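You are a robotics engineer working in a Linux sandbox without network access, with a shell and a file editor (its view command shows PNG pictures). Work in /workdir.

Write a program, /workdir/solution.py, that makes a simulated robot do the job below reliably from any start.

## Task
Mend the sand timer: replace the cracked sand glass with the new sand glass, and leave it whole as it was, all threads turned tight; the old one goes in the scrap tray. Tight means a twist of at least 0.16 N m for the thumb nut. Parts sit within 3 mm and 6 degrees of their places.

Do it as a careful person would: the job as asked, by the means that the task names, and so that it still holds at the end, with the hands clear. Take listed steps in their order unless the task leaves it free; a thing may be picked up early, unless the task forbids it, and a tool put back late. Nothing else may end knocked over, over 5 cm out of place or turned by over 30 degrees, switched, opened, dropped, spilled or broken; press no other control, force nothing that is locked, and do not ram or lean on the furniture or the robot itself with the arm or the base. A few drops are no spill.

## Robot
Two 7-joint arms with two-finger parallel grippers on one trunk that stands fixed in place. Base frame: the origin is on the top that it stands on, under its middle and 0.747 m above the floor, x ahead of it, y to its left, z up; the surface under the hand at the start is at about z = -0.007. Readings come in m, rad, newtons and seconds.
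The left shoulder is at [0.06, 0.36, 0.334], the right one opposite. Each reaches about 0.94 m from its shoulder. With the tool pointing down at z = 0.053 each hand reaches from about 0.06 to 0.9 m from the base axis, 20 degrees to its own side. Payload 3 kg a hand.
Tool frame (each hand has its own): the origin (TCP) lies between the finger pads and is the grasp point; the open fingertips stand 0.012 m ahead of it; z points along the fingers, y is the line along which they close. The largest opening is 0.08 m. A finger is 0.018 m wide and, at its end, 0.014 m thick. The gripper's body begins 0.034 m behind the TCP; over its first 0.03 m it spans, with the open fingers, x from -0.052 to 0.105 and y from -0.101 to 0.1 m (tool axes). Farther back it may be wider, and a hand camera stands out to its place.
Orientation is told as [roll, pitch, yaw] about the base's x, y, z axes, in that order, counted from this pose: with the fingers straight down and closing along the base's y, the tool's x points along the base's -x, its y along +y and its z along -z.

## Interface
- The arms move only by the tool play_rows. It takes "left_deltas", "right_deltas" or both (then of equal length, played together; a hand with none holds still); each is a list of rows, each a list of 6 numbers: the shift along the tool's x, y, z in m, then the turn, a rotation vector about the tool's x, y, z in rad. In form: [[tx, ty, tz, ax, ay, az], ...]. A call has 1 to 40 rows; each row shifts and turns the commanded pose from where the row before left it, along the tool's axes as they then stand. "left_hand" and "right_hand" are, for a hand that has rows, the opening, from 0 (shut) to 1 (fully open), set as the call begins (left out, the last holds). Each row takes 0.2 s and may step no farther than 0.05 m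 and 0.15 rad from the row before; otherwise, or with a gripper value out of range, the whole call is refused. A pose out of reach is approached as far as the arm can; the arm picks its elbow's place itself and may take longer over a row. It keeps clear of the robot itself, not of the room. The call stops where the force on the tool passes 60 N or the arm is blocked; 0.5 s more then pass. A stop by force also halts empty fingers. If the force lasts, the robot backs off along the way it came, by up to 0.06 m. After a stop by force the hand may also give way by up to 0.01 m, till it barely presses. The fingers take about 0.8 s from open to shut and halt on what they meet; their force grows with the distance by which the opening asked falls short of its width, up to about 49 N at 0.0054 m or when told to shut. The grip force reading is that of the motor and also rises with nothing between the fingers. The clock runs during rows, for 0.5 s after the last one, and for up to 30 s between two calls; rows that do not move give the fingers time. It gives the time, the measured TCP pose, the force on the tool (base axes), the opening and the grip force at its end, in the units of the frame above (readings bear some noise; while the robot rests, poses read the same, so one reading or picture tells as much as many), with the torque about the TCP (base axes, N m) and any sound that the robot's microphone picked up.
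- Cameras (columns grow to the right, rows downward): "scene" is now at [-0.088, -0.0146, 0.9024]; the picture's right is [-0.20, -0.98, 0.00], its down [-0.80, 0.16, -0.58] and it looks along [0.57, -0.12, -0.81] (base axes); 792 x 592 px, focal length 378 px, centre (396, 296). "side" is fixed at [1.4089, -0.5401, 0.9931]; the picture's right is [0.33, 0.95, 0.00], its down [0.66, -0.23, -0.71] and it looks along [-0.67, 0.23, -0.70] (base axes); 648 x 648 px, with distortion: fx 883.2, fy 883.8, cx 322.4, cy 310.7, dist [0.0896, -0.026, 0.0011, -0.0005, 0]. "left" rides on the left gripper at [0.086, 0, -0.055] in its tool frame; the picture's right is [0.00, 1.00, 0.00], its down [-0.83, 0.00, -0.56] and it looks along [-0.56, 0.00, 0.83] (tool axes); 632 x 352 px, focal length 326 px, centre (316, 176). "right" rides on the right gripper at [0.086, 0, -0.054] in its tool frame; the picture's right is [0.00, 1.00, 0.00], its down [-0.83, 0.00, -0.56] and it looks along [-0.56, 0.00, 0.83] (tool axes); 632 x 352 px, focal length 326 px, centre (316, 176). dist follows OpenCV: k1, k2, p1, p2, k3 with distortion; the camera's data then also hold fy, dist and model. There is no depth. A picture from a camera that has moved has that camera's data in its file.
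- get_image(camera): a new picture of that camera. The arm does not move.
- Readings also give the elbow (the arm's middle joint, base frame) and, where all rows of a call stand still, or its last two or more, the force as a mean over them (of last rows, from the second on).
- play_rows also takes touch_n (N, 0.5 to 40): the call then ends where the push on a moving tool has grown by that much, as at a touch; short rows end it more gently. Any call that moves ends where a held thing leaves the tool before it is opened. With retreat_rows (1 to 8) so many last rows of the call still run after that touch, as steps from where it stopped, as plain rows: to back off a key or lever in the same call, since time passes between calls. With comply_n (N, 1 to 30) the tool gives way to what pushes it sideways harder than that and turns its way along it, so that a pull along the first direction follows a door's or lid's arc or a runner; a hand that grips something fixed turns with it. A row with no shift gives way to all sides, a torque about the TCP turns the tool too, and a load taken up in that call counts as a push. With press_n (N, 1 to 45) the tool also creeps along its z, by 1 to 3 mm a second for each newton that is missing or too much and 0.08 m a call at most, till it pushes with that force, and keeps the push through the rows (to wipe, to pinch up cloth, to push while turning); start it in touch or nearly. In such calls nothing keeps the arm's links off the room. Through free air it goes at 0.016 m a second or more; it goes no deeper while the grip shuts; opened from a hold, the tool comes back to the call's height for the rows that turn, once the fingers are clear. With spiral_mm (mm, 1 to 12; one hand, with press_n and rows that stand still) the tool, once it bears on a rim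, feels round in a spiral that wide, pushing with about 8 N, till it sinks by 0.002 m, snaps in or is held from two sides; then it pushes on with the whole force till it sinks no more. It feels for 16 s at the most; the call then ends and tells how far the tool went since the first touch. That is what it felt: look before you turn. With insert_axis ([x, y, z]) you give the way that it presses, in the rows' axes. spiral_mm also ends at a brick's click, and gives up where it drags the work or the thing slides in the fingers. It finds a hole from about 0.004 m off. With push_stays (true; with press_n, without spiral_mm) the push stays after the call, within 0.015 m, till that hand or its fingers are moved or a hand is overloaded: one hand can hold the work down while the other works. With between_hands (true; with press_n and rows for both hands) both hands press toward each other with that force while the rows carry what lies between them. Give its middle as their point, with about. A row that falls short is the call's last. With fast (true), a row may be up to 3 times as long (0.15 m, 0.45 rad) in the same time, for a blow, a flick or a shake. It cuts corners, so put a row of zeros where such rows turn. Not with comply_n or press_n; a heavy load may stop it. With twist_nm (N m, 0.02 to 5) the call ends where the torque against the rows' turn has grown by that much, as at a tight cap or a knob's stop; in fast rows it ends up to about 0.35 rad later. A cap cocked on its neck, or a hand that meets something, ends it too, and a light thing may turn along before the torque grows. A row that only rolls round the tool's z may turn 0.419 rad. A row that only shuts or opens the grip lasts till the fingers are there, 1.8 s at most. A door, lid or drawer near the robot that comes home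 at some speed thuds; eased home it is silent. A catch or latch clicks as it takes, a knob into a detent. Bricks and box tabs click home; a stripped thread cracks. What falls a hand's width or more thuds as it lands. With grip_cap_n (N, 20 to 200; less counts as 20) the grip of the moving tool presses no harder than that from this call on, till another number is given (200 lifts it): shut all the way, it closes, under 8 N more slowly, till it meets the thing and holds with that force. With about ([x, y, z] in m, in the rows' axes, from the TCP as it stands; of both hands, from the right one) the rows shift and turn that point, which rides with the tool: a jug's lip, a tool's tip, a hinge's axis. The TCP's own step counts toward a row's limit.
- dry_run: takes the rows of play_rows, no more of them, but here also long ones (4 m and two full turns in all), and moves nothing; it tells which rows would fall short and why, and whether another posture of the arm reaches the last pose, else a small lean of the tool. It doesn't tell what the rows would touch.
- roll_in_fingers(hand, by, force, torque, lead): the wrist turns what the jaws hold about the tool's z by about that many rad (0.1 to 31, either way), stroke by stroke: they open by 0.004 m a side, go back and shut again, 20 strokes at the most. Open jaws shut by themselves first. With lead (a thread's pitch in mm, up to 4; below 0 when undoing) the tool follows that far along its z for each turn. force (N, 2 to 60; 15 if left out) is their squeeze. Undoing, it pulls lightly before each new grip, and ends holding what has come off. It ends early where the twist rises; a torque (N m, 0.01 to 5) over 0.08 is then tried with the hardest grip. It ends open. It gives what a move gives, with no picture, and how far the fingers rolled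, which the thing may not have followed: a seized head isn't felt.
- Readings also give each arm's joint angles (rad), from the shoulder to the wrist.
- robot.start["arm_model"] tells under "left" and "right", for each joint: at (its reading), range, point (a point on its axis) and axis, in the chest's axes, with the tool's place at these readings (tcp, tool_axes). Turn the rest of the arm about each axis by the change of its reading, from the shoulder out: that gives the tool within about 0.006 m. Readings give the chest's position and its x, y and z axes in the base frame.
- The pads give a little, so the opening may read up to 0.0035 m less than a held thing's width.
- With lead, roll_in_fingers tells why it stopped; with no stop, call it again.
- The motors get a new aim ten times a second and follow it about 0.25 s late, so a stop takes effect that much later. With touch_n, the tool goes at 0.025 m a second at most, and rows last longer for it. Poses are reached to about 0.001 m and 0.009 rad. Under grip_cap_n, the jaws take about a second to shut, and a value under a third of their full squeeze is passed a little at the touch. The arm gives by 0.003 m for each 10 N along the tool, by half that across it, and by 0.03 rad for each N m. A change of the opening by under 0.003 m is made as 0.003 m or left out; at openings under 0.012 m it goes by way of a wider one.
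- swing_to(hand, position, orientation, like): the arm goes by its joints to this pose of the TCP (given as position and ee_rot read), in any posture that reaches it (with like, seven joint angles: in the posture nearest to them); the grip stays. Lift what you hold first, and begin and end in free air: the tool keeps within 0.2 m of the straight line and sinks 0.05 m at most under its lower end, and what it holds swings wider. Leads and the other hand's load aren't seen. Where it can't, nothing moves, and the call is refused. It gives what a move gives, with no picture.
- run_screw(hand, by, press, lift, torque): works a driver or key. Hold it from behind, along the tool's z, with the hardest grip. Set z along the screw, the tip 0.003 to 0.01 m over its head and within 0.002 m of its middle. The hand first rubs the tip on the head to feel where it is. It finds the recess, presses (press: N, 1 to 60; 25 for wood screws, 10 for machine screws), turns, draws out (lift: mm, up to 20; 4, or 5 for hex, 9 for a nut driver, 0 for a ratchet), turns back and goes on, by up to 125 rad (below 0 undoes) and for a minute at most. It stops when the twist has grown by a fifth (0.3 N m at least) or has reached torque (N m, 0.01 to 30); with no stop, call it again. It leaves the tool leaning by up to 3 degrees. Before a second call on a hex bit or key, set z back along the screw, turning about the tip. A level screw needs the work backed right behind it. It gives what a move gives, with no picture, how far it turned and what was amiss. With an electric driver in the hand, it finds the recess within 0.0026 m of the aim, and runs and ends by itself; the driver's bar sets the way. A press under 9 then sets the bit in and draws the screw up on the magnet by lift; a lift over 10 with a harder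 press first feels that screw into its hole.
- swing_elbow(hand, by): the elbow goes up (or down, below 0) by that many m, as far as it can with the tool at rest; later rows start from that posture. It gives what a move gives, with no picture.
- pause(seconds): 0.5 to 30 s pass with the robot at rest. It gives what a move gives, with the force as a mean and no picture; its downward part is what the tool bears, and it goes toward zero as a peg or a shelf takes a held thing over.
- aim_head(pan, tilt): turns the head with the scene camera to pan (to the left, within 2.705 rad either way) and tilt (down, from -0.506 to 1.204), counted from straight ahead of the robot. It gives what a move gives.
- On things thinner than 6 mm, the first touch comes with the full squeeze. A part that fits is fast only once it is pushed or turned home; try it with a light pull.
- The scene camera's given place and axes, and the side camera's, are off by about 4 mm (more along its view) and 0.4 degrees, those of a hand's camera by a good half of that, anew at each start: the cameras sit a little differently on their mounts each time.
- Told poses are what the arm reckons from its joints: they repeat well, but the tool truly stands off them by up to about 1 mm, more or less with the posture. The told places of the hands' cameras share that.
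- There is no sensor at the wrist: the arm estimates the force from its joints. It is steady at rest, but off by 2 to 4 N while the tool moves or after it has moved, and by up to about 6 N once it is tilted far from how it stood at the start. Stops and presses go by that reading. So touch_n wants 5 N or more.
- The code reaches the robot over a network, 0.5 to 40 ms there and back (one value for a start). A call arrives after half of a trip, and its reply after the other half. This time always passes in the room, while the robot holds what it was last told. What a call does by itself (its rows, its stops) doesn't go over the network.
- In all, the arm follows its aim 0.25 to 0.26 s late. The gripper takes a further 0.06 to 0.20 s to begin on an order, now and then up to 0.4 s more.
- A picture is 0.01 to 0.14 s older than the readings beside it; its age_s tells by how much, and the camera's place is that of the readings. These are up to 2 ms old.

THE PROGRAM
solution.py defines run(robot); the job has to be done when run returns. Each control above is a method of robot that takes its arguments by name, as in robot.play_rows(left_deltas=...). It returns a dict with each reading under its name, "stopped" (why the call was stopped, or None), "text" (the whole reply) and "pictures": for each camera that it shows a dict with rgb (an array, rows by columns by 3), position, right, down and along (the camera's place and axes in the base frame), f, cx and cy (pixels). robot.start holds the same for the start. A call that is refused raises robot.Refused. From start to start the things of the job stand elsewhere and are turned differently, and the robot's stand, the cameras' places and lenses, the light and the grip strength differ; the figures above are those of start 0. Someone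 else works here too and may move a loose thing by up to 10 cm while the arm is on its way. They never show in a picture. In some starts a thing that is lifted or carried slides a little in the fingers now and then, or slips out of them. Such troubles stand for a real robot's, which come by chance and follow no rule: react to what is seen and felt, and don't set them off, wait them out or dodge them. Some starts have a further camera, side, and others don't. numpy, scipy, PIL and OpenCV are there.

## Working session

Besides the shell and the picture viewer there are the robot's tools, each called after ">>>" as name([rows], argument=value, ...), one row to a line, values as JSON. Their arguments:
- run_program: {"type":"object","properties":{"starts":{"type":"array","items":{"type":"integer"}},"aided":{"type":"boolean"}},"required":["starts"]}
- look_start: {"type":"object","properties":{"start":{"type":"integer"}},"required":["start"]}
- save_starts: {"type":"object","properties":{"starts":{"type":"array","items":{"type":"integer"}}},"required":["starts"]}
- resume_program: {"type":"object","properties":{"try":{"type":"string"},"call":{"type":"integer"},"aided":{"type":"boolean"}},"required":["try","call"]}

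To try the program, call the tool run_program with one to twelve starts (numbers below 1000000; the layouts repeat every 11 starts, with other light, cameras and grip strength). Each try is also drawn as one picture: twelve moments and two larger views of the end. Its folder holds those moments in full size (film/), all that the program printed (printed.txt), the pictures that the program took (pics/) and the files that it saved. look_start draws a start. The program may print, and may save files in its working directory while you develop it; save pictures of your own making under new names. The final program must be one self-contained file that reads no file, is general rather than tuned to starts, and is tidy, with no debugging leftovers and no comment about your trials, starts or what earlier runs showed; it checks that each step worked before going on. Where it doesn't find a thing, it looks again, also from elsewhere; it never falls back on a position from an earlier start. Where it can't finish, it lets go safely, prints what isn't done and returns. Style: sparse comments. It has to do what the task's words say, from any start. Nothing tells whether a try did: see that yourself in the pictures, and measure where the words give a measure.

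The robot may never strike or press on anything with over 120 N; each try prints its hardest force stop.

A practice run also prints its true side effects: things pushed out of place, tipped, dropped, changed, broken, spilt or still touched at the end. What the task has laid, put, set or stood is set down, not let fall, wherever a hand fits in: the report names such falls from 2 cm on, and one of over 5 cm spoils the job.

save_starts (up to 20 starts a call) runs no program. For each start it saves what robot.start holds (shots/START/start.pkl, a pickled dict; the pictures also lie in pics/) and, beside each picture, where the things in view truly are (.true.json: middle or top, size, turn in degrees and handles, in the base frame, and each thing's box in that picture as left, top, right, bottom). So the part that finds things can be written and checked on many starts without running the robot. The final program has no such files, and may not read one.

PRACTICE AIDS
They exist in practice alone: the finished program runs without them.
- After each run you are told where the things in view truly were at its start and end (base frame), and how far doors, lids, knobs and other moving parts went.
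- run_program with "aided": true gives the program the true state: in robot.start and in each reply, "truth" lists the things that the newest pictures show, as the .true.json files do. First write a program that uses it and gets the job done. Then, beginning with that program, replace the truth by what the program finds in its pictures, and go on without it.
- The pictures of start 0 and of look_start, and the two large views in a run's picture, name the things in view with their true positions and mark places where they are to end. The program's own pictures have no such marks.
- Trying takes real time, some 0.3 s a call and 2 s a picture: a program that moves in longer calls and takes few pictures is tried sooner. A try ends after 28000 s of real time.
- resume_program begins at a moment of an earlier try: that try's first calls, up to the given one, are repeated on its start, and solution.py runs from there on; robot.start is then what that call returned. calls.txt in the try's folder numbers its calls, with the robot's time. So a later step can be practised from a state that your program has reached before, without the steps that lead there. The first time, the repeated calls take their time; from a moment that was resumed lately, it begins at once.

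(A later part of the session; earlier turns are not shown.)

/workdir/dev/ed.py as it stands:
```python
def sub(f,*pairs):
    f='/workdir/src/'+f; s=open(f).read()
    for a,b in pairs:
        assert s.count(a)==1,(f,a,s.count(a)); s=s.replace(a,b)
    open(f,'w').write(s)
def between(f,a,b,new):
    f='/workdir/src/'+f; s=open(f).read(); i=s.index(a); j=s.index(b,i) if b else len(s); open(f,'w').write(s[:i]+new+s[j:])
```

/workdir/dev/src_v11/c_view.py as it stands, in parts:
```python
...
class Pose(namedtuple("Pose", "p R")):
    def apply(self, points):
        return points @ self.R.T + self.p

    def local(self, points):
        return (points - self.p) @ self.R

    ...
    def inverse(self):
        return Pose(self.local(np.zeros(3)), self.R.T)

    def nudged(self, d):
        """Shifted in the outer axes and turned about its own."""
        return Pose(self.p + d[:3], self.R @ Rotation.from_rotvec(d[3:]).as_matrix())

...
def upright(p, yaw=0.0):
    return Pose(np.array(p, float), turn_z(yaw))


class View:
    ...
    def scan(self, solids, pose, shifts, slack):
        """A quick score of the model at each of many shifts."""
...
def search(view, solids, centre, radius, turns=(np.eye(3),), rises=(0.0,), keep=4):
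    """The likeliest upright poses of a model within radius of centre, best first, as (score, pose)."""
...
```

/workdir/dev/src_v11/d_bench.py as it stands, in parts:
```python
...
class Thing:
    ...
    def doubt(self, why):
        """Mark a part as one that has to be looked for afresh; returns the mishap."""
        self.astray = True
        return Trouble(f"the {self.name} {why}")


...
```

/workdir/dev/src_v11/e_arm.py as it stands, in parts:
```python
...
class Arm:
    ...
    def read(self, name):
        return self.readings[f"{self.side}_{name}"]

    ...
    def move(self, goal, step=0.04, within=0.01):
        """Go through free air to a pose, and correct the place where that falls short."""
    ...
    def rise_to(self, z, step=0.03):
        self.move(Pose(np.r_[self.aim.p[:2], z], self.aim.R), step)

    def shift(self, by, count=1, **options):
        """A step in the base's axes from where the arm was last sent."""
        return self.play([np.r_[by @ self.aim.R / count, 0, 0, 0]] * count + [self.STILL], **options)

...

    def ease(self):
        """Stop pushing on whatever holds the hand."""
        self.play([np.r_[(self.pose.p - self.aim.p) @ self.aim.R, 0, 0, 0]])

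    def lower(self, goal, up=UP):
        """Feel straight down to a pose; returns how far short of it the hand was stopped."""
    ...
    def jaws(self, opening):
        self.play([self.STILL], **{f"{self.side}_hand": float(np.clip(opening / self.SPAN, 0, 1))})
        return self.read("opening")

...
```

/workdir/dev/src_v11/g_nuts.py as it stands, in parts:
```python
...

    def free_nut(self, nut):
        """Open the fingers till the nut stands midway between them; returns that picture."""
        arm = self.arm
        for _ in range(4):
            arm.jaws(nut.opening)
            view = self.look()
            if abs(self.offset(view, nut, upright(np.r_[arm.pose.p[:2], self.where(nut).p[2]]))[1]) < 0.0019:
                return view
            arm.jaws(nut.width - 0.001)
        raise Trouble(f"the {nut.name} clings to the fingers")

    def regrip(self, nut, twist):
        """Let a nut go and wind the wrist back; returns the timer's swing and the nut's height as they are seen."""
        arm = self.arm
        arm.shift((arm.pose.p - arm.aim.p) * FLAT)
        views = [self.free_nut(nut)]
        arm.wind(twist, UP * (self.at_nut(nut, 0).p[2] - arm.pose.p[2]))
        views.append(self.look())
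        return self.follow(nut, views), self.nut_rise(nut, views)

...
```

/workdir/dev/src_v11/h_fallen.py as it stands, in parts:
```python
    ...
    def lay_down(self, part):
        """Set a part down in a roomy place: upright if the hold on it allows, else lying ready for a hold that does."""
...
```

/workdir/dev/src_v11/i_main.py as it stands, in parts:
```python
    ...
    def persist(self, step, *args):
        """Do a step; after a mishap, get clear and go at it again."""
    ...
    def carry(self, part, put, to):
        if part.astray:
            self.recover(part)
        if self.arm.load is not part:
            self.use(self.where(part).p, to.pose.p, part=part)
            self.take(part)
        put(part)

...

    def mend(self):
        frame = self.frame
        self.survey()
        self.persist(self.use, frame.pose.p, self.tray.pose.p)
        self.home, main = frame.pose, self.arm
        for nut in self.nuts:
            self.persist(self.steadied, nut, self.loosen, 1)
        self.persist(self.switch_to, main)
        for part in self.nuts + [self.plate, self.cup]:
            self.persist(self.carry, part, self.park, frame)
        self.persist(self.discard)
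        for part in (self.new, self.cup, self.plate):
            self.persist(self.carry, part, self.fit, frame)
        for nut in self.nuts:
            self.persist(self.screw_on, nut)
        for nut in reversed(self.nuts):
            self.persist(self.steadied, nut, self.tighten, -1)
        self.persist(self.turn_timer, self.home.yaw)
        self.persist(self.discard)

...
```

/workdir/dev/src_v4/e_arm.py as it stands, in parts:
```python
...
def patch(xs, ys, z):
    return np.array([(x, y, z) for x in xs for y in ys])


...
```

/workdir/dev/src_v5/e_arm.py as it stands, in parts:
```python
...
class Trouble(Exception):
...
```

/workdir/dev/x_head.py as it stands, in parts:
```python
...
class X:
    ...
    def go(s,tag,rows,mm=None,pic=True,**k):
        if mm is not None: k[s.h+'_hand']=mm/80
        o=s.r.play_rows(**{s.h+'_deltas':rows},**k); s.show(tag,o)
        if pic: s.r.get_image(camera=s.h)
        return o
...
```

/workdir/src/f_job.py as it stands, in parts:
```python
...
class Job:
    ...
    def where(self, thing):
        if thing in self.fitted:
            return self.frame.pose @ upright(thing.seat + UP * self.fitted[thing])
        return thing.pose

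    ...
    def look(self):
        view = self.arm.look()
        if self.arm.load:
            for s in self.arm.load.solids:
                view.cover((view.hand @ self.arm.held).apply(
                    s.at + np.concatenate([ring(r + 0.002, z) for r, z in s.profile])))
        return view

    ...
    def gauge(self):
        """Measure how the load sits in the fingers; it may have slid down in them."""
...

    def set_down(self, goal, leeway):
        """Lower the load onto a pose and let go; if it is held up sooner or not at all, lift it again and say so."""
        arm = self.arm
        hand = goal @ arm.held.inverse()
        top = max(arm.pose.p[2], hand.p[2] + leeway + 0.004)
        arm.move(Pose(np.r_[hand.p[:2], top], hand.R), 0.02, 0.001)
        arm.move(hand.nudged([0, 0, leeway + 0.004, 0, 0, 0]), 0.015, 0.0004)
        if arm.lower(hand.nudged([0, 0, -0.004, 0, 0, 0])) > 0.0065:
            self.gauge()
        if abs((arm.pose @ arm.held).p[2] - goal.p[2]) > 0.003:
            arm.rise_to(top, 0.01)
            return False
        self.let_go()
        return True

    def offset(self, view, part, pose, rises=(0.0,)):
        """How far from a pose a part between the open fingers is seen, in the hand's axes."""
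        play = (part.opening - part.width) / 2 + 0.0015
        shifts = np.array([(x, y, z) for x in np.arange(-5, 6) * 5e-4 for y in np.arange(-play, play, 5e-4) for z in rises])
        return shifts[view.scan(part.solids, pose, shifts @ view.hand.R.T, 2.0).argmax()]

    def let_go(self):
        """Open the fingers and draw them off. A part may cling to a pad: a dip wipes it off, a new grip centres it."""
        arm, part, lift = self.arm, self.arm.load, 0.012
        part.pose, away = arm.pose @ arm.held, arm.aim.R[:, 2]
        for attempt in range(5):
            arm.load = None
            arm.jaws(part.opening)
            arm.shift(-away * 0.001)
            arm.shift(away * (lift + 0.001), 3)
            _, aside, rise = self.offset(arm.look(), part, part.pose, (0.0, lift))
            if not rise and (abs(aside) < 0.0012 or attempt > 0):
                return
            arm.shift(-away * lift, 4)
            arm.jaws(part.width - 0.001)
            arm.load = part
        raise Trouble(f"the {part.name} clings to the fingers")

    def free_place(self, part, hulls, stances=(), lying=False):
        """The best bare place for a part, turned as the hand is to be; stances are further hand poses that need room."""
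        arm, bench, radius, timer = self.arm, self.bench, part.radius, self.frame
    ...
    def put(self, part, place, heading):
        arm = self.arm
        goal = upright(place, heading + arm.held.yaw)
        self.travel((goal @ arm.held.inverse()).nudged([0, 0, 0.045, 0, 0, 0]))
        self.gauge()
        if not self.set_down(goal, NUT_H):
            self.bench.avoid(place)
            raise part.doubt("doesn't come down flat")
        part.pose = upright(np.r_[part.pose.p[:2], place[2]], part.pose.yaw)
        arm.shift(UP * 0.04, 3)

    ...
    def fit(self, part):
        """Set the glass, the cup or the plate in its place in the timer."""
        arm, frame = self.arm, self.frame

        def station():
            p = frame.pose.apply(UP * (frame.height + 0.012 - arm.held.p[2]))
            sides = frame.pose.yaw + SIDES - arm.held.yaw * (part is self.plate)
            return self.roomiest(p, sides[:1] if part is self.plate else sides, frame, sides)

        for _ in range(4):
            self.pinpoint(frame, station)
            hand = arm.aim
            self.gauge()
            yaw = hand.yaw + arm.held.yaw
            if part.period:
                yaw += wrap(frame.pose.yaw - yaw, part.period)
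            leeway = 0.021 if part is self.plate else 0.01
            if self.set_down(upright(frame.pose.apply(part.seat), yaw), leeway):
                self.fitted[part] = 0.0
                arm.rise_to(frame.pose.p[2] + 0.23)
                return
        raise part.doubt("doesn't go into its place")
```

```bash
cd /workdir && cat src/a_head.py src/b_shapes.py src/c_view.py src/d_bench.py
```

```text
"""Replace the cracked glass of a sand timer with the new one and screw the timer together again."""
import math
from collections import namedtuple
from operator import itemgetter

import cv2
import numpy as np
from scipy import ndimage
from scipy.optimize import least_squares
from scipy.spatial import cKDTree
from scipy.spatial.transform import Rotation

TURN = 2 * math.pi
UP = np.array([0.0, 0.0, 1.0])
FLAT = np.array([1.0, 1.0, 0.0])
FIRST = itemgetter(0)


class Trouble(Exception):
    """A step went wrong and may be tried again."""


class Dropped(Exception):
    """The held part has left the fingers."""


class Stuck(Exception):
    """The job can't go on."""


def turn_z(angle):
    return Rotation.from_rotvec([0, 0, angle]).as_matrix()


def turn_y(angle):
    return Rotation.from_rotvec([0, angle, 0]).as_matrix()


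def turn_x(angle):
    return Rotation.from_rotvec([angle, 0, 0]).as_matrix()


def unit(v):
    return v / (np.linalg.norm(v, axis=-1, keepdims=True) + 1e-12)


def wrap(angle, period=TURN):
    return (angle + period / 2) % period - period / 2


# ---------------------------------------------------------------- shapes

# A turned solid: its profile runs from the foot up as (radius, height); one point alone is a ring.
# A profile of (x, y, z) points is a wire.
Solid = namedtuple("Solid", "profile at opaque drawn")


def solid(profile_mm, at=(0, 0, 0), opaque=True):
    return Solid(np.array(profile_mm, float) / 1000, np.array(at, float), opaque, True)


def blind(solids):
    """The same solids as things that only hide others."""
    return [s._replace(drawn=False) for s in solids]


def moved(solids, by):
    return [s._replace(at=s.at + by) for s in solids]


POSTS = [0.045 * np.array([math.cos(k * TURN / 3), math.sin(k * TURN / 3), 0]) for k in range(3)]
SEAT_Z, CUP_Z, PLATE_Z, NUT_Z, STUD_Z = 0.030, 0.139, 0.151, 0.161, 0.171
NUT_H, CUP_H, PLATE_H, GLASS_H = 0.020, 0.011, 0.026, 0.116

NUT = [solid([(3, 0), (11.5, 0), (11.5, 16), (8, 20), (0, 20)])]
CUP = [solid([(16.2, 0), (24.2, 0), (24.2, 11), (0, 11)])]
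DISC = [solid([(0, 0), (55.8, 0), (57.8, 2), (57.8, 8), (55.8, 10), (0, 10)]),
        solid([(12.9, 10), (12.9, 24.7), (11.6, 26), (0, 26)])]
HOLES = [solid([(3.6, 10)], p, False) for p in POSTS]
PLATE = DISC + HOLES
STUDS = [solid([(2.6, 151), (2.6, 171), (0, 171)], p) for p in POSTS]
BASE = [solid([(0, 16), (58, 16), (58, 28), (56, 30), (0, 30)]),
        solid([(24, 30), (24, 37), (16.2, 37)])]
FRAME = BASE + STUDS + [solid([(6.8, 30), (6.8, 34), (5.1, 38), (5.1, 143), (6.8, 147), (6.8, 151), (0, 151)], p)
                        for p in POSTS]
BULB = [(14.8, 10), (17.5, 14), (21.6, 19), (23, 24), (23.2, 29), (22.9, 34), (20.9, 40), (16.4, 47), (7.9, 54),
        (3.3, 58)]
GLASS = [solid([(14.8, 2)] + BULB + [(r, 116 - z) for r, z in BULB[-2::-1]] + [(14.8, 114), (13, 116), (0, 116)],
               opaque=False)]
SAND = [solid([(22.3, 31)], opaque=False)] + blind([solid([(13.5, 1), (13.5, 10), (17, 15), (20.5, 21), (22, 32)])])
TRAY = [solid([(math.copysign(43, math.cos(a)) + 12 * math.cos(a), math.copysign(73, math.sin(a)) + 12 * math.sin(a), 30)
               for a in np.radians([q + d for q in range(0, 360, 90) for d in (1, 45, 89)] + [1])], opaque=False)]
BOARD = [solid([(100, 130, 14), (-100, 130, 14), (-100, -130, 14), (100, -130, 14), (100, 130, 14)], opaque=False)]


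def ring(radius, z=0.0, count=24):
    a = np.linspace(0, TURN, count, endpoint=False)
    return np.c_[radius * np.cos(a), radius * np.sin(a), np.full(count, z)]


def patch(xs, ys, z):
    return np.array([(x, y, z) for x in xs for y in ys])


def surface(solids, step=0.006):
    points = []
    for s in solids:
        for start, end in zip(s.profile[:-1], s.profile[1:]):
            for x in np.linspace(start, end, 2 + int(np.linalg.norm(end - start) / step)):
                points.append(s.at + (ring(*x, 4 + int(TURN * x[0] / step)) if len(x) == 2 else x[None]))
    return np.concatenate(points)


def outline(solids, eye, step):
    """Points and tangents of the creases and silhouettes that are seen from eye."""
    points, tangents = [], []

    def add_line(start, end):
        count = max(1, int(np.linalg.norm(np.cross(end - start, unit(eye - start))) / step))
        points.append(start + np.outer((np.arange(count) + 0.5) / count, end - start))
        tangents.append(np.tile(unit(end - start), (count, 1)))

    for s in solids:
        if not s.drawn:
            continue
        if s.profile.shape[1] == 3:
            for start, end in zip(s.profile[:-1], s.profile[1:]):
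                add_line(s.at + start, s.at + end)
            continue
        r, z = s.profile.T
        e = eye - s.at
        rho, phi = math.hypot(e[0], e[1]) + 1e-9, math.atan2(e[1], e[0])
        normal = unit(np.c_[np.diff(z), -np.diff(r)])
        level = normal[:, 1] * (e[2] - z[:-1]) - normal[:, 0] * r[:-1]
        for k in np.flatnonzero(r > 0):
            a = np.linspace(-math.pi, math.pi, max(12, int(TURN * r[k] / step)), endpoint=False)
            front = [normal[j, 0] * rho * np.cos(a) + level[j] > 0 for j in (k - 1, k) if 0 <= j < len(normal)]
            if len(front) == 2 and normal[k - 1] @ normal[k] > 0.85:
                a = a[front[0] != front[1]]
            elif front and s.opaque:
                a = a[front[0] | front[-1]]
            c, n = np.cos(a + phi), np.sin(a + phi)
            points.append(s.at + np.c_[r[k] * c, r[k] * n, np.full(len(a), z[k])])
            tangents.append(np.c_[-n, c, 0 * a])
        for j in np.flatnonzero(np.abs(level) < np.abs(normal[:, 0]) * rho):
            half = math.acos(-level[j] / (normal[j, 0] * rho))
            for a in (phi - half, phi + half):
                add_line(*(s.at + np.c_[r[j:j + 2] * math.cos(a), r[j:j + 2] * math.sin(a), z[j:j + 2]]))
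    points, tangents = np.concatenate(points), np.concatenate(tangents)
    seen = ~hidden(points, solids, eye)
    return points[seen], tangents[seen]


def hidden(points, solids, eye):
    """Which points lie behind the opaque solids, each taken as a stack of slightly smaller drums."""
    ray = eye - points
    ray[np.abs(ray[:, 2]) < 1e-9, 2] = 1e-9
    flat = (ray[:, :2] ** 2).sum(1) + 1e-12
    out = np.zeros(len(points), bool)
    for s in solids:
        if not s.opaque:
            continue
        q = points - s.at
        nearest = -(q[:, :2] * ray[:, :2]).sum(1) / flat
        for (r0, z0), (r1, z1) in zip(s.profile[:-1], s.profile[1:]):
            if z1 - z0 > 0.001:
                t0, t1 = (z0 + 3e-4 - q[:, 2]) / ray[:, 2], (z1 - 3e-4 - q[:, 2]) / ray[:, 2]
                low, high = np.maximum(np.minimum(t0, t1), 0), np.minimum(np.maximum(t0, t1), 1)
                at = q[:, :2] + ray[:, :2] * np.clip(nearest, low, high)[:, None]
                out |= (low < high) & (np.hypot(*at.T) < min(r0, r1) - 3e-4)
    return out


# ---------------------------------------------------------------- seeing

class Pose(namedtuple("Pose", "p R")):
    def apply(self, points):
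        return points @ self.R.T + self.p

    def local(self, points):
        return (points - self.p) @ self.R

    def __matmul__(self, other):
        return Pose(self.apply(other.p), self.R @ other.R)

    def inverse(self):
        return Pose(self.local(np.zeros(3)), self.R.T)

    def nudged(self, d):
        """Shifted in the outer axes and turned about its own."""
        return Pose(self.p + d[:3], self.R @ Rotation.from_rotvec(d[3:]).as_matrix())

    @property
    def yaw(self):
        return math.atan2(self.R[1, 0], self.R[0, 0])

    @property
    def tilt(self):
        return math.acos(np.clip(self.R[2, 2], -1, 1))


def upright(p, yaw=0.0):
    return Pose(np.array(p, float), turn_z(yaw))


class View:
    """A picture, its camera and its edges."""
    BINS = 8

    def __init__(self, picture):
        self.rgb = picture["rgb"]
        self.f, self.centre = picture["f"], np.array([picture["cx"], picture["cy"]]) - 0.5
        if picture.get("dist") is not None:
            lens = np.array([[self.f, 0, picture["cx"]], [0, picture.get("fy", self.f), picture["cy"]], [0, 0, 1]])
            plain = lens.copy()
            plain[1, 1] = self.f
            self.rgb = cv2.undistort(self.rgb, lens, np.array(picture["dist"], float), None, plain)
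        axes = Rotation.from_matrix(np.array([picture[k] for k in ("right", "down", "along")], float).T)
        self.camera = Pose(np.array(picture["position"], float), axes.as_matrix())
        self.covered = np.zeros(self.rgb.shape[:2], np.uint8)
        self.tree = self.gaps = self.hand = None

    def project(self, points, camera=None):
        q = (camera or self.camera).local(points)
        return q[..., :2] / np.maximum(q[..., 2:], 1e-3) * self.f + self.centre

    def on_level(self, pixels, z):
        ray = np.concatenate([(pixels - self.centre) / self.f, np.ones(np.shape(pixels)[:-1] + (1,))], -1)
        ray = ray @ self.camera.R.T
        return self.camera.p + ray * (z - self.camera.p[2]) / np.minimum(ray[..., 2:], -1e-3)

    def cover(self, points):
        cv2.fillConvexPoly(self.covered, cv2.convexHull(np.int32(self.project(points).clip(-9999, 9999))), 1)

    def frames(self, pixels):
        (height, width), col, row = self.covered.shape, pixels[..., 0], pixels[..., 1]
        return (col > 1.5) & (col < width - 2.5) & (row > 1.5) & (row < height - 2.5)

    def cells(self, pixels):
        """Rows and columns of pixels, and whether each is in open view."""
        height, width = self.covered.shape
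        col, row = np.moveaxis(np.rint(pixels).astype(int), -1, 0)
        row, col = row.clip(0, height - 1), col.clip(0, width - 1)
        return row, col, self.frames(pixels) & (self.covered[row, col] == 0)

    def find_edges(self):
        if self.tree is not None:
            return
        image = cv2.GaussianBlur(np.log(self.rgb.astype(np.float32) + 60), (0, 0), 0.9)
        gx, gy = (cv2.Scharr(image, cv2.CV_32F, *d) / 32 for d in ((1, 0), (0, 1)))
        xx, yy, xy = ((a * b).sum(2) for a, b in ((gx, gx), (gy, gy), (gx, gy)))
        power = np.sqrt(np.hypot(xx - yy, 2 * xy))
        row, col = np.nonzero(power > max(0.012, 3 * np.median(power)))
        angle = 0.5 * np.arctan2(2 * xy[row, col], (xx - yy)[row, col])
        normal = np.c_[np.cos(angle), np.sin(angle)]
        here = power[row, col]
        fore, aft = (ndimage.map_coordinates(power, [row + k * normal[:, 1], col + k * normal[:, 0]], order=1,
                                             mode="nearest") for k in (1, -1))
        peak = (here > fore) & (here >= aft)
        shift = 0.5 * (fore - aft)[peak] / (2 * here - fore - aft)[peak]
        self.edges = np.c_[col, row][peak] + normal[peak] * shift[:, None]
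        self.angles = angle[peak]
        self.tree = cKDTree(self.keys(self.edges, self.angles))

    @staticmethod
    def keys(pixels, angles):
        return np.c_[pixels, 2.5 * np.cos(2 * angles), 2.5 * np.sin(2 * angles)]

    def edge_gaps(self):
        """For each direction, the distance from every pixel to an edge that runs that way."""
        if self.gaps is None:
            self.find_edges()
            row, col, _ = self.cells(self.edges)
            self.gaps = np.empty((self.BINS,) + self.covered.shape, np.float32)
            for k in range(self.BINS):
                alike = np.abs(wrap(self.angles - k * math.pi / self.BINS, math.pi)) < 0.85 * math.pi / self.BINS
                blank = np.ones(self.covered.shape, np.uint8)
                blank[row[alike], col[alike]] = 0
                self.gaps[k] = cv2.distanceTransform(blank, cv2.DIST_L2, 3)
        return self.gaps

    def contour(self, solids, pose, spacing=2.0, camera=None):
        """The model's outline in its own axes, with each point's pixel and edge direction."""
        camera = camera or self.camera
        eye = pose.local(camera.p)
        step = spacing * np.linalg.norm(eye - solids[0].at) / self.f
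        points, tangents = outline(solids, eye, step)
        pixels = self.project(pose.apply(points), camera)
        along = self.project(pose.apply(points + 1e-4 * tangents), camera) - pixels
        return points, pixels, np.arctan2(along[:, 0], -along[:, 1])

    def match(self, solids, pose, camera=None):
        """Outline points in open view, their normals, the nearest like edges and the distances to them."""
        self.find_edges()
        points, pixels, angles = self.contour(solids, pose, camera=camera)
        keep = self.cells(pixels)[2]
        gap, index = self.tree.query(self.keys(pixels[keep], angles[keep]))
        normals = np.c_[np.cos(angles), np.sin(angles)][keep]
        return points[keep], normals, self.edges[index.clip(0, len(self.edges) - 1)], gap

    def hits(self, solids, pose):
        return np.exp(-(self.match(solids, pose)[3] / 1.6) ** 4)

    def score(self, solids, pose):
        """The share of the outline that lies on edges; 0 if too little of it is in view."""
        hits = self.hits(solids, pose)
        return float(hits.mean()) if len(hits) >= 12 else 0.0

    def yellowness(self, points):
        row, col, _ = self.cells(self.project(points))
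        return float(np.median(np.log(self.rgb[row, col] + 20.0) @ [0.3, 0.7, -1]))

    def scan(self, solids, pose, shifts, slack):
        """A quick score of the model at each of many shifts."""
        gaps = self.edge_gaps()
        points, _, angles = self.contour(solids, pose, 3.0)
        pick = np.linspace(0, len(points) - 1, min(len(points), 160)).astype(int)
        bins = np.rint(angles[pick] / math.pi * self.BINS).astype(int) % self.BINS
        row, col, seen = self.cells(self.project(pose.apply(points[pick]) + shifts[:, None]))
        hits = np.exp(-(gaps[bins, row, col] / slack) ** 2) * seen
        return hits.sum(1) / np.maximum(seen.sum(1), 0.5 * len(pick))


def refine(views, solids, pose, spread, mount_spread=(0,) * 6):
    """Pull a pose, and optionally the camera's mount, onto the edges; spread is how far each may be off."""
    spread = np.r_[spread, mount_spread].astype(float)
    free = np.flatnonzero(spread)
    change = np.zeros(12)

    def placed(d):
        mount = upright([0, 0, 0]).nudged(d[6:])
        return pose.nudged(d[:6]), [v.camera @ mount for v in views]

    for reach in (3.0, 2.2, 1.6, 1.4):
        now, cameras = placed(change)
        pairs = []
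        for view, camera in zip(views, cameras):
            points, normals, edges, gap = view.match(solids, now, camera)
            near = gap < reach + 0.5
            pairs.append((points[near], normals[near], edges[near]))

        def errors(x):
            change[free] = x * spread[free]
            now, cameras = placed(change)
            out = [((view.project(now.apply(points), camera) - edges) * normals).sum(1)
                   for view, camera, (points, normals, edges) in zip(views, cameras, pairs)]
            out = np.concatenate(out) / (reach / 3)
            return np.r_[np.sign(out) * np.sqrt(np.log1p(out ** 2)) * 0.6, x]

        change[free] = least_squares(errors, change[free] / spread[free], diff_step=None, max_nfev=12).x * spread[free]
    return placed(change)[0], upright([0, 0, 0]).nudged(change[6:])


def sweep(views, solids, centre, radius, turns, rises, distance, tile):
    """The best shift of a model, for each of its turns, on each tile of an area; as (score, pose), best first."""
    middle_height = UP * max(s.at[2] + s.profile[:, -1].max() for s in solids) / 2
    step = min(2.5 * distance / views[0].f, max(radius / 3, 5e-4))
    across = max(1, math.ceil(2 * radius / (tile * distance)))
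    half = math.ceil(radius / across / step)
    line = np.arange(-half, half + 1) * step
    grid = np.stack(np.meshgrid(line, line, rises, indexing="ij"), -1)
    shifts, corners = grid.reshape(-1, 3), grid[::half, ::half, 0].reshape(-1, 3) + middle_height
    tiles = ((np.arange(across) + 0.5) / across * 2 - 1) * radius
    found = []
    for middle in centre + patch(tiles, tiles, 0):
        seeing = [view for view in views if across == 1 or view.frames(view.project(middle + corners)).any()]
        if seeing and np.linalg.norm(middle - centre) <= radius * (1 + 1 / across):
            for R in turns:
                scores = sum(view.scan(solids, Pose(middle, R), shifts, 2.5) for view in seeing)
                found.append((scores.max() - 0.5 * np.median(scores), Pose(middle + shifts[scores.argmax()], R)))
    return sorted(found, key=FIRST, reverse=True), step


def search(view, solids, centre, radius, turns=(np.eye(3),), rises=(0.0,), keep=4):
    """The likeliest upright poses of a model within radius of centre, best first, as (score, pose)."""
    top = centre + UP * max(s.at[2] + s.profile[:, -1].max() for s in solids)
    found, step = sweep([view], solids, centre, radius, turns, rises, np.linalg.norm(view.camera.p - top), 0.18)
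    spread = [2 * step, 2 * step, 0.003, 0, 0, 0.15 if len(turns) > 1 else 0.03]
    poses = [refine([view], solids, pose, spread)[0] for _, pose in found[:keep]]
    return sorted(((view.score(solids, pose), pose) for pose in poses), key=FIRST, reverse=True) or [(0.0, upright(centre))]


def yaws(period, step=0.26):
    count = max(1, math.ceil(period / step))
    return [turn_z((k - count // 2) * period / count) for k in range(count)]


# ---------------------------------------------------------------- the bench

def disc(radius):
    return cv2.getStructuringElement(cv2.MORPH_ELLIPSE, (2 * radius + 1, 2 * radius + 1))


def apart(points, hull, sides=ring(1.0, count=32).T):
    """How far points lie outside a convex hull, seen from above."""
    return (points @ sides - (hull @ sides).max(0)).max(-1)


class Thing:
    """Something on the bench; its pose is that of its foot. Parts have a grip height, a width and a seat."""

    def __init__(self, name, solids, radius, height, sure, period=0.0, grip=0.0, width=0.0, play=0.0):
        self.name, self.solids, self.radius, self.height = name, solids, radius, height
        self.sure, self.period, self.turns = sure, period, yaws(period, 0.26 if radius < 0.08 else 0.1)
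        self.grip, self.width, self.opening = grip, width, width + 2 * play
        rim = solids[0].profile * FLAT if solids[0].profile.shape[1] == 3 else ring(radius)
        self.hull = np.r_[rim, rim + UP * height]
        self.skin = surface(solids)
        self.girths = [(grip - 0.006, width, 180 if width > 1.5 * radius else 10)]
        self.pose = self.seat = self.rests = self.ledges = None
        self.astray = False

    def belongs(self, seat, rests, ledges):
        """Its place in the timer, and the tilts (degrees) and heights on the timer at which it may lie after a fall."""
        self.seat, self.rests, self.ledges = seat, rests, ledges

    def doubt(self, why):
        """Mark a part as one that has to be looked for afresh; returns the mishap."""
        self.astray = True
        return Trouble(f"the {self.name} {why}")


class Bench:
    """Bare places and tall things on the table, from one picture of the head camera."""
    CELL, CORNER, SIZE, TALLEST = 0.01, np.array([-0.2, -1.0]), (130, 200), 0.28

    def __init__(self, view, near):
        self.view, self.landmark, self.z = view, near, near[2]
        self.top, tone = self.plain(near + np.concatenate([ring(r, count=60) for r in (0.09, 0.13, 0.17)]))
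        self.pale = cv2.morphologyEx(np.uint8(tone.min(2) > 0.4) & ~self.top, cv2.MORPH_CLOSE, disc(4))
        self.cells = np.stack(np.meshgrid(*map(np.arange, self.SIZE), [0], indexing="ij"), -1)[:, :, 0] * self.CELL
        self.cells += np.r_[self.CORNER, self.z]
        self.room = self.edge = self.heights = None
        self.untried = np.ones(self.SIZE)

    def realign(self, shift):
        self.view.camera = upright(shift) @ self.view.camera
        self.z += shift[2]
        self.cells[..., 2] = self.z

    def plain(self, points):
        """The even surface on which most of the points lie, as a mask, and the picture's tones relative to it."""
        tone = np.log(cv2.GaussianBlur(self.view.rgb.astype(np.float32), (0, 0), 1.0) + 15)
        row, col, _ = self.view.cells(self.view.project(points))
        unlike = np.linalg.norm(tone[row, col][:, None] - tone[row, col], axis=2)
        usual = unlike[(unlike < 0.2).sum(1).argmax()] < 0.3
        row, col = row[usual], col[usual]
        tone -= np.median(tone[row, col], axis=0)
        light = tone.mean(2)
        even = np.linalg.norm(cv2.morphologyEx(tone, cv2.MORPH_GRADIENT, disc(1)), axis=2) < 0.16
        like = even & (np.linalg.norm(tone - light[..., None], axis=2) < 0.11) & (np.abs(light) < 0.7)
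        labels = ndimage.label(cv2.morphologyEx(np.uint8(like), cv2.MORPH_OPEN, disc(2)))[0]
        votes = np.bincount(labels[row, col], minlength=2)[1:]
        mask = np.isin(labels, 1 + np.flatnonzero(votes >= min(5, votes.max())))
        return cv2.morphologyEx(np.uint8(mask), cv2.MORPH_CLOSE, disc(3)), tone

    def shows(self, mask, points):
        row, col, seen = self.view.cells(self.view.project(points))
        return (mask[row, col] > 0) & seen

    def behind(self, things):
        mask = np.zeros_like(self.top)
        for thing in things:
            cv2.fillConvexPoly(mask, cv2.convexHull(np.int32(self.view.project(thing.pose.apply(thing.hull)))), 1)
        return cv2.dilate(mask, disc(4))

    def map_out(self, on_table, spare, board):
        """The table goes on behind what stands on it; an unknown pale thing may be as tall as its picture allows."""
        table = cv2.fillConvexPoly(np.zeros_like(self.top), cv2.convexHull(cv2.findNonZero(self.top)), 1)
        bare = cv2.morphologyEx(self.top | self.behind(on_table) & table, cv2.MORPH_CLOSE, disc(3))
        others = [spare, board] if board.pose else [spare]
        if board.pose:
            floor = board.pose.apply(patch(np.linspace(-0.085, 0.085, 10), np.linspace(-0.115, 0.115, 12), 0.008))
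            inside = cv2.fillConvexPoly(np.zeros_like(bare), cv2.convexHull(np.int32(self.view.project(floor))), 1)
            bare |= (self.plain(floor)[0] | self.behind([spare])) & inside
        self.room, self.edge = (ndimage.distance_transform_edt(self.shows(mask, self.cells)) * self.CELL
                                for mask in (bare, table))
        cores = cv2.morphologyEx(self.pale & table & ~self.behind(on_table + others), cv2.MORPH_OPEN, disc(5))
        labels = ndimage.label(cores)[0]
        cores &= np.bincount(labels.ravel())[labels] > 200
        tall = self.pale & (cv2.dilate(cores, disc(10)) | cv2.dilate(cores, disc(30)) & ~table)
        tall = cv2.morphologyEx(tall, cv2.MORPH_CLOSE, disc(7))
        footing = ndimage.binary_dilation(self.shows(tall, self.cells), disc(9))
        heights = np.zeros(self.SIZE)
        for height in np.arange(0.01, self.TALLEST + 0.001, 0.01):
            heights[footing & self.shows(tall, self.cells + UP * height)] = height
        self.heights = ndimage.maximum_filter(heights, footprint=disc(2))

    def avoid(self, place):
        self.untried = np.minimum(self.untried, np.linalg.norm((self.cells - place) * FLAT, axis=2))

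    def index(self, points):
        return tuple(np.rint((points[..., :2] - self.CORNER) / self.CELL).astype(int).clip(0, np.array(self.SIZE) - 1).T)

    def clearance(self, points, hulls, pad):
        """How far the lowest of the points passes over whatever stands on the table; low things get half the pad."""
        heights = self.heights[self.index(points)]
        tops = np.where(heights > 0, heights + self.z, -1.0)
        for hull in hulls:
            near = apart(points, hull) < (pad if np.ptp(hull[:, 2]) > 0.04 else pad / 2)
            tops[near] = np.maximum(tops[near], hull[:, 2].max())
        return float((points[:, 2] - tops).min())
```

```bash
cd /workdir && cat dev/ed.py && cat dev/tail.py && cat dev/m_full.py && cat dev/mkresume.py && cat dev/inject.py
```

```text
def sub(f,*pairs):
    f='/workdir/src/'+f; s=open(f).read()
    for a,b in pairs:
        assert s.count(a)==1,(f,a,s.count(a)); s=s.replace(a,b)
    open(f,'w').write(s)
def between(f,a,b,new):
    f='/workdir/src/'+f; s=open(f).read(); i=s.index(a); j=s.index(b,i) if b else len(s); open(f,'w').write(s[:i]+new+s[j:])


# ================= development only
import json, traceback, time, pickle
LOG = open('log.txt', 'w')
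def fm(v, k=1000, d=1): return '[' + ','.join('%.*f' % (d, x * k) for x in np.ravel(v)) + ']'
def show(x):
    if isinstance(x, Pose): return fm(x.p) + 'y%.1f' % math.degrees(x.yaw) + ('t%.1f' % math.degrees(x.tilt) if x.tilt > 0.002 else '')
    if isinstance(x, Thing): return x.name
    if isinstance(x, (float, np.floating)): return '%.4g' % x
    if isinstance(x, np.ndarray): return fm(x)
    if isinstance(x, (tuple, list)): return '(' + ' '.join(show(y) for y in x[:6]) + ')'
    if isinstance(x, View): return 'view%d' % getattr(x, 'n', 0)
    if isinstance(x, Arm): return x.side
    if callable(x): return getattr(x, '__name__', 'f')
    return str(x)[:60]
DEPTH = [0]
def log(*a): print(' ' * DEPTH[0] + ' '.join(map(str, a)), file=LOG, flush=True)
ARM_MODEL = {'left': {'at': [0.551, 0.21869, 0.06754, 1.58563, -0.01484, 1.3371, 0.61959], 'range': [[-2.86234, 2.86234], [-1.72788, 1.72788], [-2.86234, 2.86234], [0.10472, 3.03687], [-2.86234, 2.86234], [-0.57596, 3.12414], [-3.64774, 2.07694]], 'point': [[0.06, 0.36, 0.0], [0.06, 0.36, 0.0], [0.1184, 0.3241, 0.3085], [0.184, 0.2773, 0.2906], [0.5042, 0.05, 0.2822], [0.5042, 0.05, 0.2822], [0.5758, -0.0012, 0.1753]], 'axis': [[0.0, 0.0, -1.0], [0.5236, 0.852, 0.0], [-0.1849, 0.1136, -0.9762], [0.5785, 0.8155, -0.0146], [-0.7916, 0.5657, 0.231], [0.5814, 0.8136, -0.0002], [-0.0003, 0.0005, 1.0]], 'slides': [False, False, False, False, False, False, False], 'tcp': [0.5758, -0.0013, 0.0753], 'tool_axes': [[-1.0, 0.0008, -0.0003], [0.0008, 1.0, -0.0005], [0.0003, -0.0005, -1.0]]}, 'right': {'at': [-0.17279, -0.58713, -0.05829, 2.45254, -0.03386, 1.27514, -0.21328], 'range': [[-2.86234, 2.86234], [-1.72788, 1.72788], [-2.86234, 2.86234], [0.10472, 3.03687], [-2.86234, 2.86234], [-0.57596, 3.12414], [-3.64774, 2.07694]], 'point':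 [[0.06, -0.36, 0.0], [0.06, -0.36, 0.0], [-0.1125, -0.3299, 0.2631], [-0.0457, -0.3464, 0.3087], [0.3363, -0.4313, 0.2759], [0.3363, -0.4313, 0.2759], [0.4224, -0.4498, 0.169]], 'axis': [[0.0, 0.0, 1.0], [0.1719, 0.9851, 0.0], [-0.5457, 0.0953, 0.8325], [0.2194, 0.9751, 0.0323], [0.9354, -0.2009, -0.2909], [0.2099, 0.9777, -0.0001], [0.0005, -0.0002, -1.0]], 'slides': [False, False, False, False, False, False, False], 'tcp': [0.4225, -0.4498, 0.069], 'tool_axes': [[-1.0, -0.0017, -0.0005], [-0.0017, 1.0, -0.0002], [0.0005, -0.0002, -1.0]]}}
class Spy:
    def __init__(s, robot): s.r, s.start, s.Refused, s.n, s.truth, s.t, s.pics = robot, {'arm_model': ARM_MODEL, **robot.start}, robot.Refused, 0, None, 0, []
    def __getattr__(s, name):
        def call(**k):
            o = getattr(s.r, name)(**k); s.n += 1; s.t = o.get('time_s', s.t)
            s.truth = o.get('truth', s.truth)
            if name == 'play_rows':
                h = 'left' if 'left_deltas' in k else 'right'; rows = np.array(k[h + '_deltas'])
                ex = {a: b for a, b in k.items() if 'deltas' not in a}
                L = [l for l in o['text'].split('\n') if not l.startswith(('right', 'chest', 'head', 'left', 'time', 'stops so'))]
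                log('.', s.n, 't%.0f' % s.t, h[0], len(rows), fm(rows[:, :3].sum(0)), '%.2f' % rows[:, 5].sum(), *['%s=%s' % (a[-5:], show(b)) for a, b in ex.items()], '> p', fm(o[h + '_position']), fm(o[h + '_ee_rot'], 57.3), 'F', fm(o[h + '_ft_force'], 1), 'Tz%.2f' % o[h + '_ft_torque'][2], 'H', fm(o[('left' if h == 'right' else 'right') + '_ft_force'], 1), 'q', fm(o[h + '_joint angles'][:3], 1, 2), 'o%.1f' % (o[h + '_opening'] * 1000), 'g%.0f' % o[h + '_gripper_force'], *[l[:110] for l in L])
            else:
                s.pics.append(dict(n=s.n, name=name, truth=s.truth))
                log('.', s.n, name, o['text'][:200]) if name == 'dry_run' else log('.', s.n, name, *list(k.values())[:1], fm(o[k['hand'] + '_joint angles'], 1, 2) + str(o['stopped'] or '') if name == 'swing_to' else ' '.join('%s%sy%g%s' % (t['name'][:5], fm(t['centre'], d=0), t['yaw'], 't%g' % t['tilt'] if t.get('tilt') else '') for t in s.truth or [] if 'yaw' in t and 'centre' in t and t['name'][:7] not in ('timer l', 'scrap t', 'spares ')))
            return o
        return call
def trace(cls, name, pre=False, extra=None):
    f = getattr(cls, name)
    def g(self, *a, **k):
        if pre: log('>', name, *map(show, a))
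        DEPTH[0] += pre
        try: r = f(self, *a, **k)
        finally: DEPTH[0] -= pre
        if not pre or r is not None: log('=', name, *map(show, a), '->', show(r), extra(self, *a) if extra else '')
        return r
    setattr(cls, name, g)
for name in 'steadied look_round survey calibrate seek take park scrap fit unscrew screw_on start_nut turn_timer tighten loosen let_go recover locate pick_up lay_down leave roll_out discard turn_over reach_in'.split():
    if hasattr(Job, name): trace(Job, name, True)
NAMES = {'timer': ('timer frame', 0.0853, 90), 'top plate': ('top plate', 0.013, 90), 'new glass': ('new sand glass', 0.058, 0), 'cracked glass': ('cracked sand glass', 0.058, 0), 'thumb nut': ('thumb nut', 0.01, 0), 'cup': ('cup', 0.0055, 0)}
def true_of(job, thing, near=None):
    name, dz, dy = NAMES.get('thumb nut' if 'nut' in thing.name else thing.name, (thing.name, 0, 0))
    c = [t for t in job.robot.truth or [] if name in t['name'] and 'centre' in t]
    if not c: return None
    near = job.where(thing).p if near is None else near
    t = min(c, key=lambda t: np.linalg.norm(np.array(t['centre']) - near))
    return upright(np.array(t['centre']) - UP * dz, math.radians(t['yaw'] + dy)), t.get('tilt', 0)
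def terr(job, thing=None, pose=None):
    thing = thing or job.frame; pose = pose or job.where(thing); t = true_of(job, thing, pose.p)
    return 'ERR%sy%.1f t%g' % (fm(pose.p - t[0].p), math.degrees(wrap(pose.yaw - t[0].yaw, thing.period or 1e-9)), t[1]) if t else ''
LAST = [0, 0]
_search = search
def search(*a, **k):
    r = _search(*a, **k); LAST[:] = r[0] if r else (0, 0); return r
trace(Job, 'recognise', extra=lambda s, v, t, *a: 's%.2f %s' % (LAST[0], show(t.pose)))
trace(Job, 'pinpoint', extra=lambda s, t, *a: show(t.pose) + ' ' + terr(s, t))
trace(Job, 'gauge', extra=lambda s, *a: 'held ' + show(s.arm.held) + (lambda t: ' TRUE ' + fm(s.arm.pose.local(t[0].p)) + 't%g' % t[1] if t else '')(true_of(s, s.arm.load, s.arm.pose.p)))
trace(Job, 'follow', extra=lambda s, n, *a: 's%.2f rise %.2f nut %s %s' % (LAST[0], s.fitted[n] * 1000, show(s.where(n)), terr(s)))
for name in 'feel_table spot_from_afar set_down grasp nut_rise lift_nut offset seated handy scrapped stroking'.split():
    if hasattr(Job, name): trace(Job, name)
trace(Arm, 'lower')
_fp = Job.free_place
def free_place(s, part, h, st=(), *a):
    r = _fp(s, part, h, st, *a); log('= free_place', part.name, show(list(st)), show(r)); return r
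Job.free_place = free_place
_play = Arm.play
def play(self, rows, **k):
    try: return _play(self, rows, **k)
    finally: log('~', fm(self.pose.p - self.aim.p))
Arm.play = play
def run(robot):
    spy = Spy(robot); job = Job(spy); t0 = time.time()
    try:
        main(job)
        print('done', spy.n, 'calls', spy.t, 's')
    except Exception as e:
        log(traceback.format_exc()); print('FAILED', spy.n, spy.t, repr(e)[:200], traceback.format_exc().strip().split('\n')[-4].strip()[-60:])
    log('mounts', *[fm(a.mount.p) + fm(Rotation.from_matrix(a.mount.R).as_rotvec(), 57.3, 2) for a in job.arms], 'real', time.time() - t0)
    json.dump(spy.pics, open('pics.json', 'w'))
    json.dump({a.side: [a.mount.p.tolist(), a.mount.R.tolist()] for a in job.arms}, open('mounts.json', 'w'))
def main(job):
    try: job.mend()
    finally: job.persist(job.unload); job.persist(job.leave); print(job.undone(), [round(t, 2) for t in job.twists.values()])
SEEN = set()
_carry = Job.carry
def carry(job, part, put, to):
    if (part, put.__name__) not in SEEN and not part.astray:
        SEEN.add((part, put.__name__)); DROP.pop('z', None)
        DROP.update(delay=RNG.uniform(1.0, 5.5) if RNG.random() < (0.6 if part in job.nuts else 1) else None, t0=None)
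    try: return _carry(job, part, put, to)
    finally: DROP.update(delay=None)
Job.carry = carry
for _n in ('park', 'fit', 'scrap', 'start_nut'): getattr(Job, _n).__name__ = _n
import sys,pickle,json,zlib,base64,numpy as np
run,case=sys.argv[1:3]
d=pickle.load(open(f'/workdir/runs/{run}/case{int(case):04d}.pkl','rb'))
L=lambda p: None if p is None else [np.array(x).tolist() for x in p]
s=dict(poses={k:L(v) for k,v in d['poses'].items()},fitted={k:float(v) for k,v in d['fitted'].items()},z=float(d['z']),side=d['side'],part=d['part'],found=L(d['found']),
       room=np.round(d['room'].astype(float),3).tolist(),heights=np.round(d['heights'].astype(float),3).tolist(),mounts=json.load(open(f'/workdir/runs/{run}/mounts.json')))
blob=base64.b64encode(zlib.compress(json.dumps(s).encode())).decode()
open('/workdir/dev/m_resume.py','w').write(f'''
import zlib, base64
S = json.loads(zlib.decompress(base64.b64decode("{blob}")))
def restore(job):
    P = lambda p: p and Pose(np.array(p[0]), np.array(p[1]))
    by = {{t.name: t for t in job.things}}
    for k, v in S['poses'].items(): by[k].pose = P(v)
    job.fitted = {{by[k]: v for k, v in S['fitted'].items()}}
    b = job.bench = Bench.__new__(Bench); b.z = S['z']; b.room = np.array(S['room']); b.untried = np.ones(b.SIZE); b.heights = np.array(S['heights'])
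    b.edge = ndimage.distance_transform_edt(ndimage.binary_closing(b.room > 0, disc(15))) * b.CELL
    b.cells = np.stack(np.meshgrid(*map(np.arange, b.SIZE), [0], indexing="ij"), -1)[:, :, 0] * b.CELL + np.r_[b.CORNER, b.z]
    for a in job.arms:
        a.mount = P(S['mounts'][a.side]); a.calibrated = bool(np.abs(a.mount.p).max() > 0)
        if a.side == S['side']: job.arm = a
    job.home = job.frame.pose
    part = by[S['part']]; part.astray = True; part.pose = P(S['found'])
    return part
def main(job):
    part = restore(job)
    try: {sys.argv[3]}
    finally: job.persist(job.unload); job.persist(job.leave); print(job.undone())
''')

RNG = np.random.default_rng()
DROP = dict(delay=None, t0=None)
_play2 = Arm.play
def play(self, rows, **k):
    rows = list(rows)
    if self.load and DROP['delay'] is not None and not k:
        t, z = self.robot.t, self.pose.p[2]
        DROP.setdefault('z', z)
        for i, row in enumerate(rows):
            if DROP['t0'] is None and z > DROP['z'] + 0.02: DROP['t0'] = t
            if DROP['t0'] is not None and t >= DROP['t0'] + DROP['delay']:
                DROP.update(delay=None, t0=None); DROP.pop('z')
                if i: _play2(self, rows[:i])
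                load, self.load = self.load, None
                log('INJECTED DROP', load.name)
                _play2(self, [self.STILL], **{self.side + '_hand': min(1, (self.read('opening') + 0.005) / 0.08)})
                _play2(self, rows[i:i + 2] + [[0, 0, 0.012, 0, 0, 0]])
                _play2(self, [self.STILL], **{self.side + '_hand': 0.0})
                self.load = load
                if self.read('opening') > 0.01: log('DID NOT DROP'); raise Trouble('no drop')
                DROP['mine'] = 1
                raise Dropped
            t += 0.2; z += row[2]
    return _play2(self, rows, **k)
Arm.play = play
_look = Arm.look
def look(self):
    v = _look(self); v.n = self.robot.n; v.truth = self.robot.truth; return v
Arm.look = look
def tp(p): return None if p is None else (np.array(p.p), np.array(p.R))
def save_case(job, part, views, places, found=None):
    d = dict(part=part.name, places=places, z=job.bench.z, poses={t.name: tp(t.pose) for t in job.things}, fitted={t.name: r for t, r in job.fitted.items()}, found=tp(found),
             views=[dict(n=v.n, camera=tp(v.camera), hand=tp(v.hand), covered=np.packbits(v.covered), truth=v.truth) for v in views], side=job.arm.side,
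             room=np.float32(job.bench.room), heights=np.float32(job.bench.heights))
    pickle.dump(d, open('case%04d.pkl' % job.robot.n, 'wb'))
def true_fallen(job, part, views, near):
    name = NAMES['thumb nut' if 'nut' in part.name else part.name][0]
    c = [t for v in views for t in v.truth or [] if name in t['name'] and 'centre' in t]
    if part in job.nuts:
        others = [job.where(n).apply(UP * 0.01) for n in job.nuts if n is not part]
        c = [t for t in c if min(np.linalg.norm(o - t['centre']) for o in others) > 0.008]
    return min(c, key=lambda t: np.linalg.norm(near - t['centre'])) if c else None
_hunt = Job.hunt
def hunt(job, part, views, places, *g):
    t0 = time.time(); s, pose = _hunt(job, part, views, places, *g); save_case(job, part, views, places, pose)
    m = pose.apply(UP * part.height / 2); t = true_fallen(job, part, views, m) or dict(centre=[0, 0, 0], tilt=-1); rel = job.frame.pose.local(np.array(t['centre']))
    line = '%s s%.2f e%.1f t%d/%d r%d z%d' % (part.name[:5], s, 1000 * np.linalg.norm(m - t['centre']), math.degrees(pose.tilt), t['tilt'], 1000 * np.hypot(*rel[:2]), 1000 * rel[2])
    log('HUNT', len(places), line, '%ds' % (time.time() - t0))
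    if len(places) == 1: print('%s%d/%d' % (part.name[:2], t['tilt'], 100 * np.hypot(*rel[:2])), end=' ')
    return s, pose
Job.hunt = hunt
import builtins
def print(*a, **k):
    if str(a[0]).startswith('Mishap') and not k:
        log(*a)
        if 'slipped' in a[0] and DROP.pop('mine', 0): return
        return builtins.print('M:' + a[0][12:90], end='; ')
    builtins.print(*a, **k)
```

```bash
cd /workdir && python - <<'EOF'
exec(open('dev/ed.py').read())
sub('e_arm.py',('''    def ease(self):''','''    def rock(self, angle):
        """Dip the hand a little and tip it to and fro about the line between the pads."""
        dip, tip, still = np.r_[0, 0, -0.0015, 0, 0, 0], np.r_[0, 0, 0, 0, angle / 2, 0], self.STILL
        self.play([dip, still, still, tip, tip, still, *[-tip] * 4, still, tip, tip, -dip], about=[0, 0, 0.008])

    def ease(self):'''))
between('f_job.py','    def set_down(','    def free_place(','''    def set_down(self, goal, leeway):
        """Lower the load onto a pose and let go. If it is held up sooner or not at all, lift it again
        and return how much too high it ended."""
        arm, part = self.arm, self.arm.load
        hand = goal @ arm.held.inverse()
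        top = max(arm.pose.p[2], hand.p[2] + leeway + 0.004)
        arm.move(Pose(np.r_[hand.p[:2], top], hand.R), 0.02, 0.001)
        arm.move(hand.nudged([0, 0, leeway + 0.004, 0, 0, 0]), 0.015, 0.0004)
        if arm.lower(hand.nudged([0, 0, -0.004, 0, 0, 0])) > 0.0065:
            self.gauge()
        miss = (arm.pose @ arm.held).p[2] - goal.p[2]
        if abs(miss) > 0.003:
            arm.rise_to(top, 0.01)
            return miss
        part.pose = arm.pose @ arm.held
        self.let_go(part, (0.04, 0.08, 0.12, 0.12))
        arm.shift(arm.aim.R[:, 2] * 0.012, 3)
        return 0.0

    def let_go(self, part, rocks):
        """Open the fingers till a part is seen clear of both, and return that picture.
        A part may cling to a pad: rocking the hand wipes it off, and a new grip centres it."""
        arm, load, pose, play = self.arm, self.arm.load, self.where(part), (part.opening - part.width) / 2
        shifts = patch(np.arange(-5, 6) * 5e-4, np.arange(-play - 0.0015, play + 0.0015, 5e-4), 0)
        arm.load = None
        for angle in rocks:
            if angle:
                arm.jaws(part.width + 0.003)
                arm.rock(angle)
            arm.jaws(part.opening)
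            view = arm.look()
            middle = Pose(pose.p - view.hand.R[:, 1] * view.hand.local(pose.apply(UP * part.grip))[1], pose.R)
            aside = shifts[view.scan(part.solids, middle, shifts @ view.hand.R.T, 2.0).argmax(), 1]
            if abs(aside) < min(play - 0.0011, 0.0029):
                return view
            arm.jaws(part.width - 0.001)
        arm.load = load
        raise Trouble(f"the {part.name} clings to the fingers")

''')
sub('f_job.py',('''        if not self.set_down(goal, NUT_H):''','''        if self.set_down(goal, NUT_H):'''),
('''            leeway = 0.021 if part is self.plate else 0.01
            if self.set_down(upright(frame.pose.apply(part.seat), yaw), leeway):
                self.fitted[part] = 0.0
                arm.rise_to(frame.pose.p[2] + 0.23)
                return
        raise part.doubt("doesn't go into its place")
''','''            seat = upright(frame.pose.apply(part.seat), yaw)
            miss = self.set_down(seat, 0.021 if part is self.plate else 0.01)
            if miss < 0 and part is self.cup:
                raise self.new.doubt("isn't felt under the cup")
            if not miss:
                break
        else:
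            raise part.doubt("doesn't go into its place")
        self.fitted[part] = 0.0
        arm.rise_to(frame.pose.p[2] + 0.23)
        if search(self.look(), part.solids, seat.p, 0.004, [seat.R])[0][0] < 0.8 * part.sure:
            raise part.doubt("isn't seen in its place")
'''))
between('g_nuts.py','    def free_nut(','    def regrip(','')
sub('g_nuts.py',('views = [self.free_nut(nut)]','views = [self.let_go(nut, (0, 0, 0.04, 0.08))]'))
sub('i_main.py',('''    def mend(self):''','''    def stack(self, parts):
        """Fit those of the parts that aren't in their places, from the lowest up."""
        for part in parts:
            if part.astray or part not in self.fitted:
                if self.arm.load not in (None, part):
                    self.lay_down(self.arm.load)
                self.carry(part, self.fit, self.frame)

    def mend(self):'''),
('''        for part in (self.new, self.cup, self.plate):
            self.persist(self.carry, part, self.fit, frame)
''','''        for count in (1, 2, 3):
            self.persist(self.stack, [self.new, self.cup, self.plate][:count])
'''))
EOF
grep -n "lower" runs/052*/log.txt | head -0; ls runs | tail -8; grep -h -B6 "set_down" runs/052_start*/log.txt | grep "= lower" | awk '{print $NF}' | sort -g | awk '{a[NR]=$1} END {for(i=1;i<=12;i++) printf "%s ", a[i]; print "...", a[NR], NR}'
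```

```text
056_start96
056_start97
056_start98
056_start99
057_start97
058_start97
059_start97
060_start97
            ...  0
```

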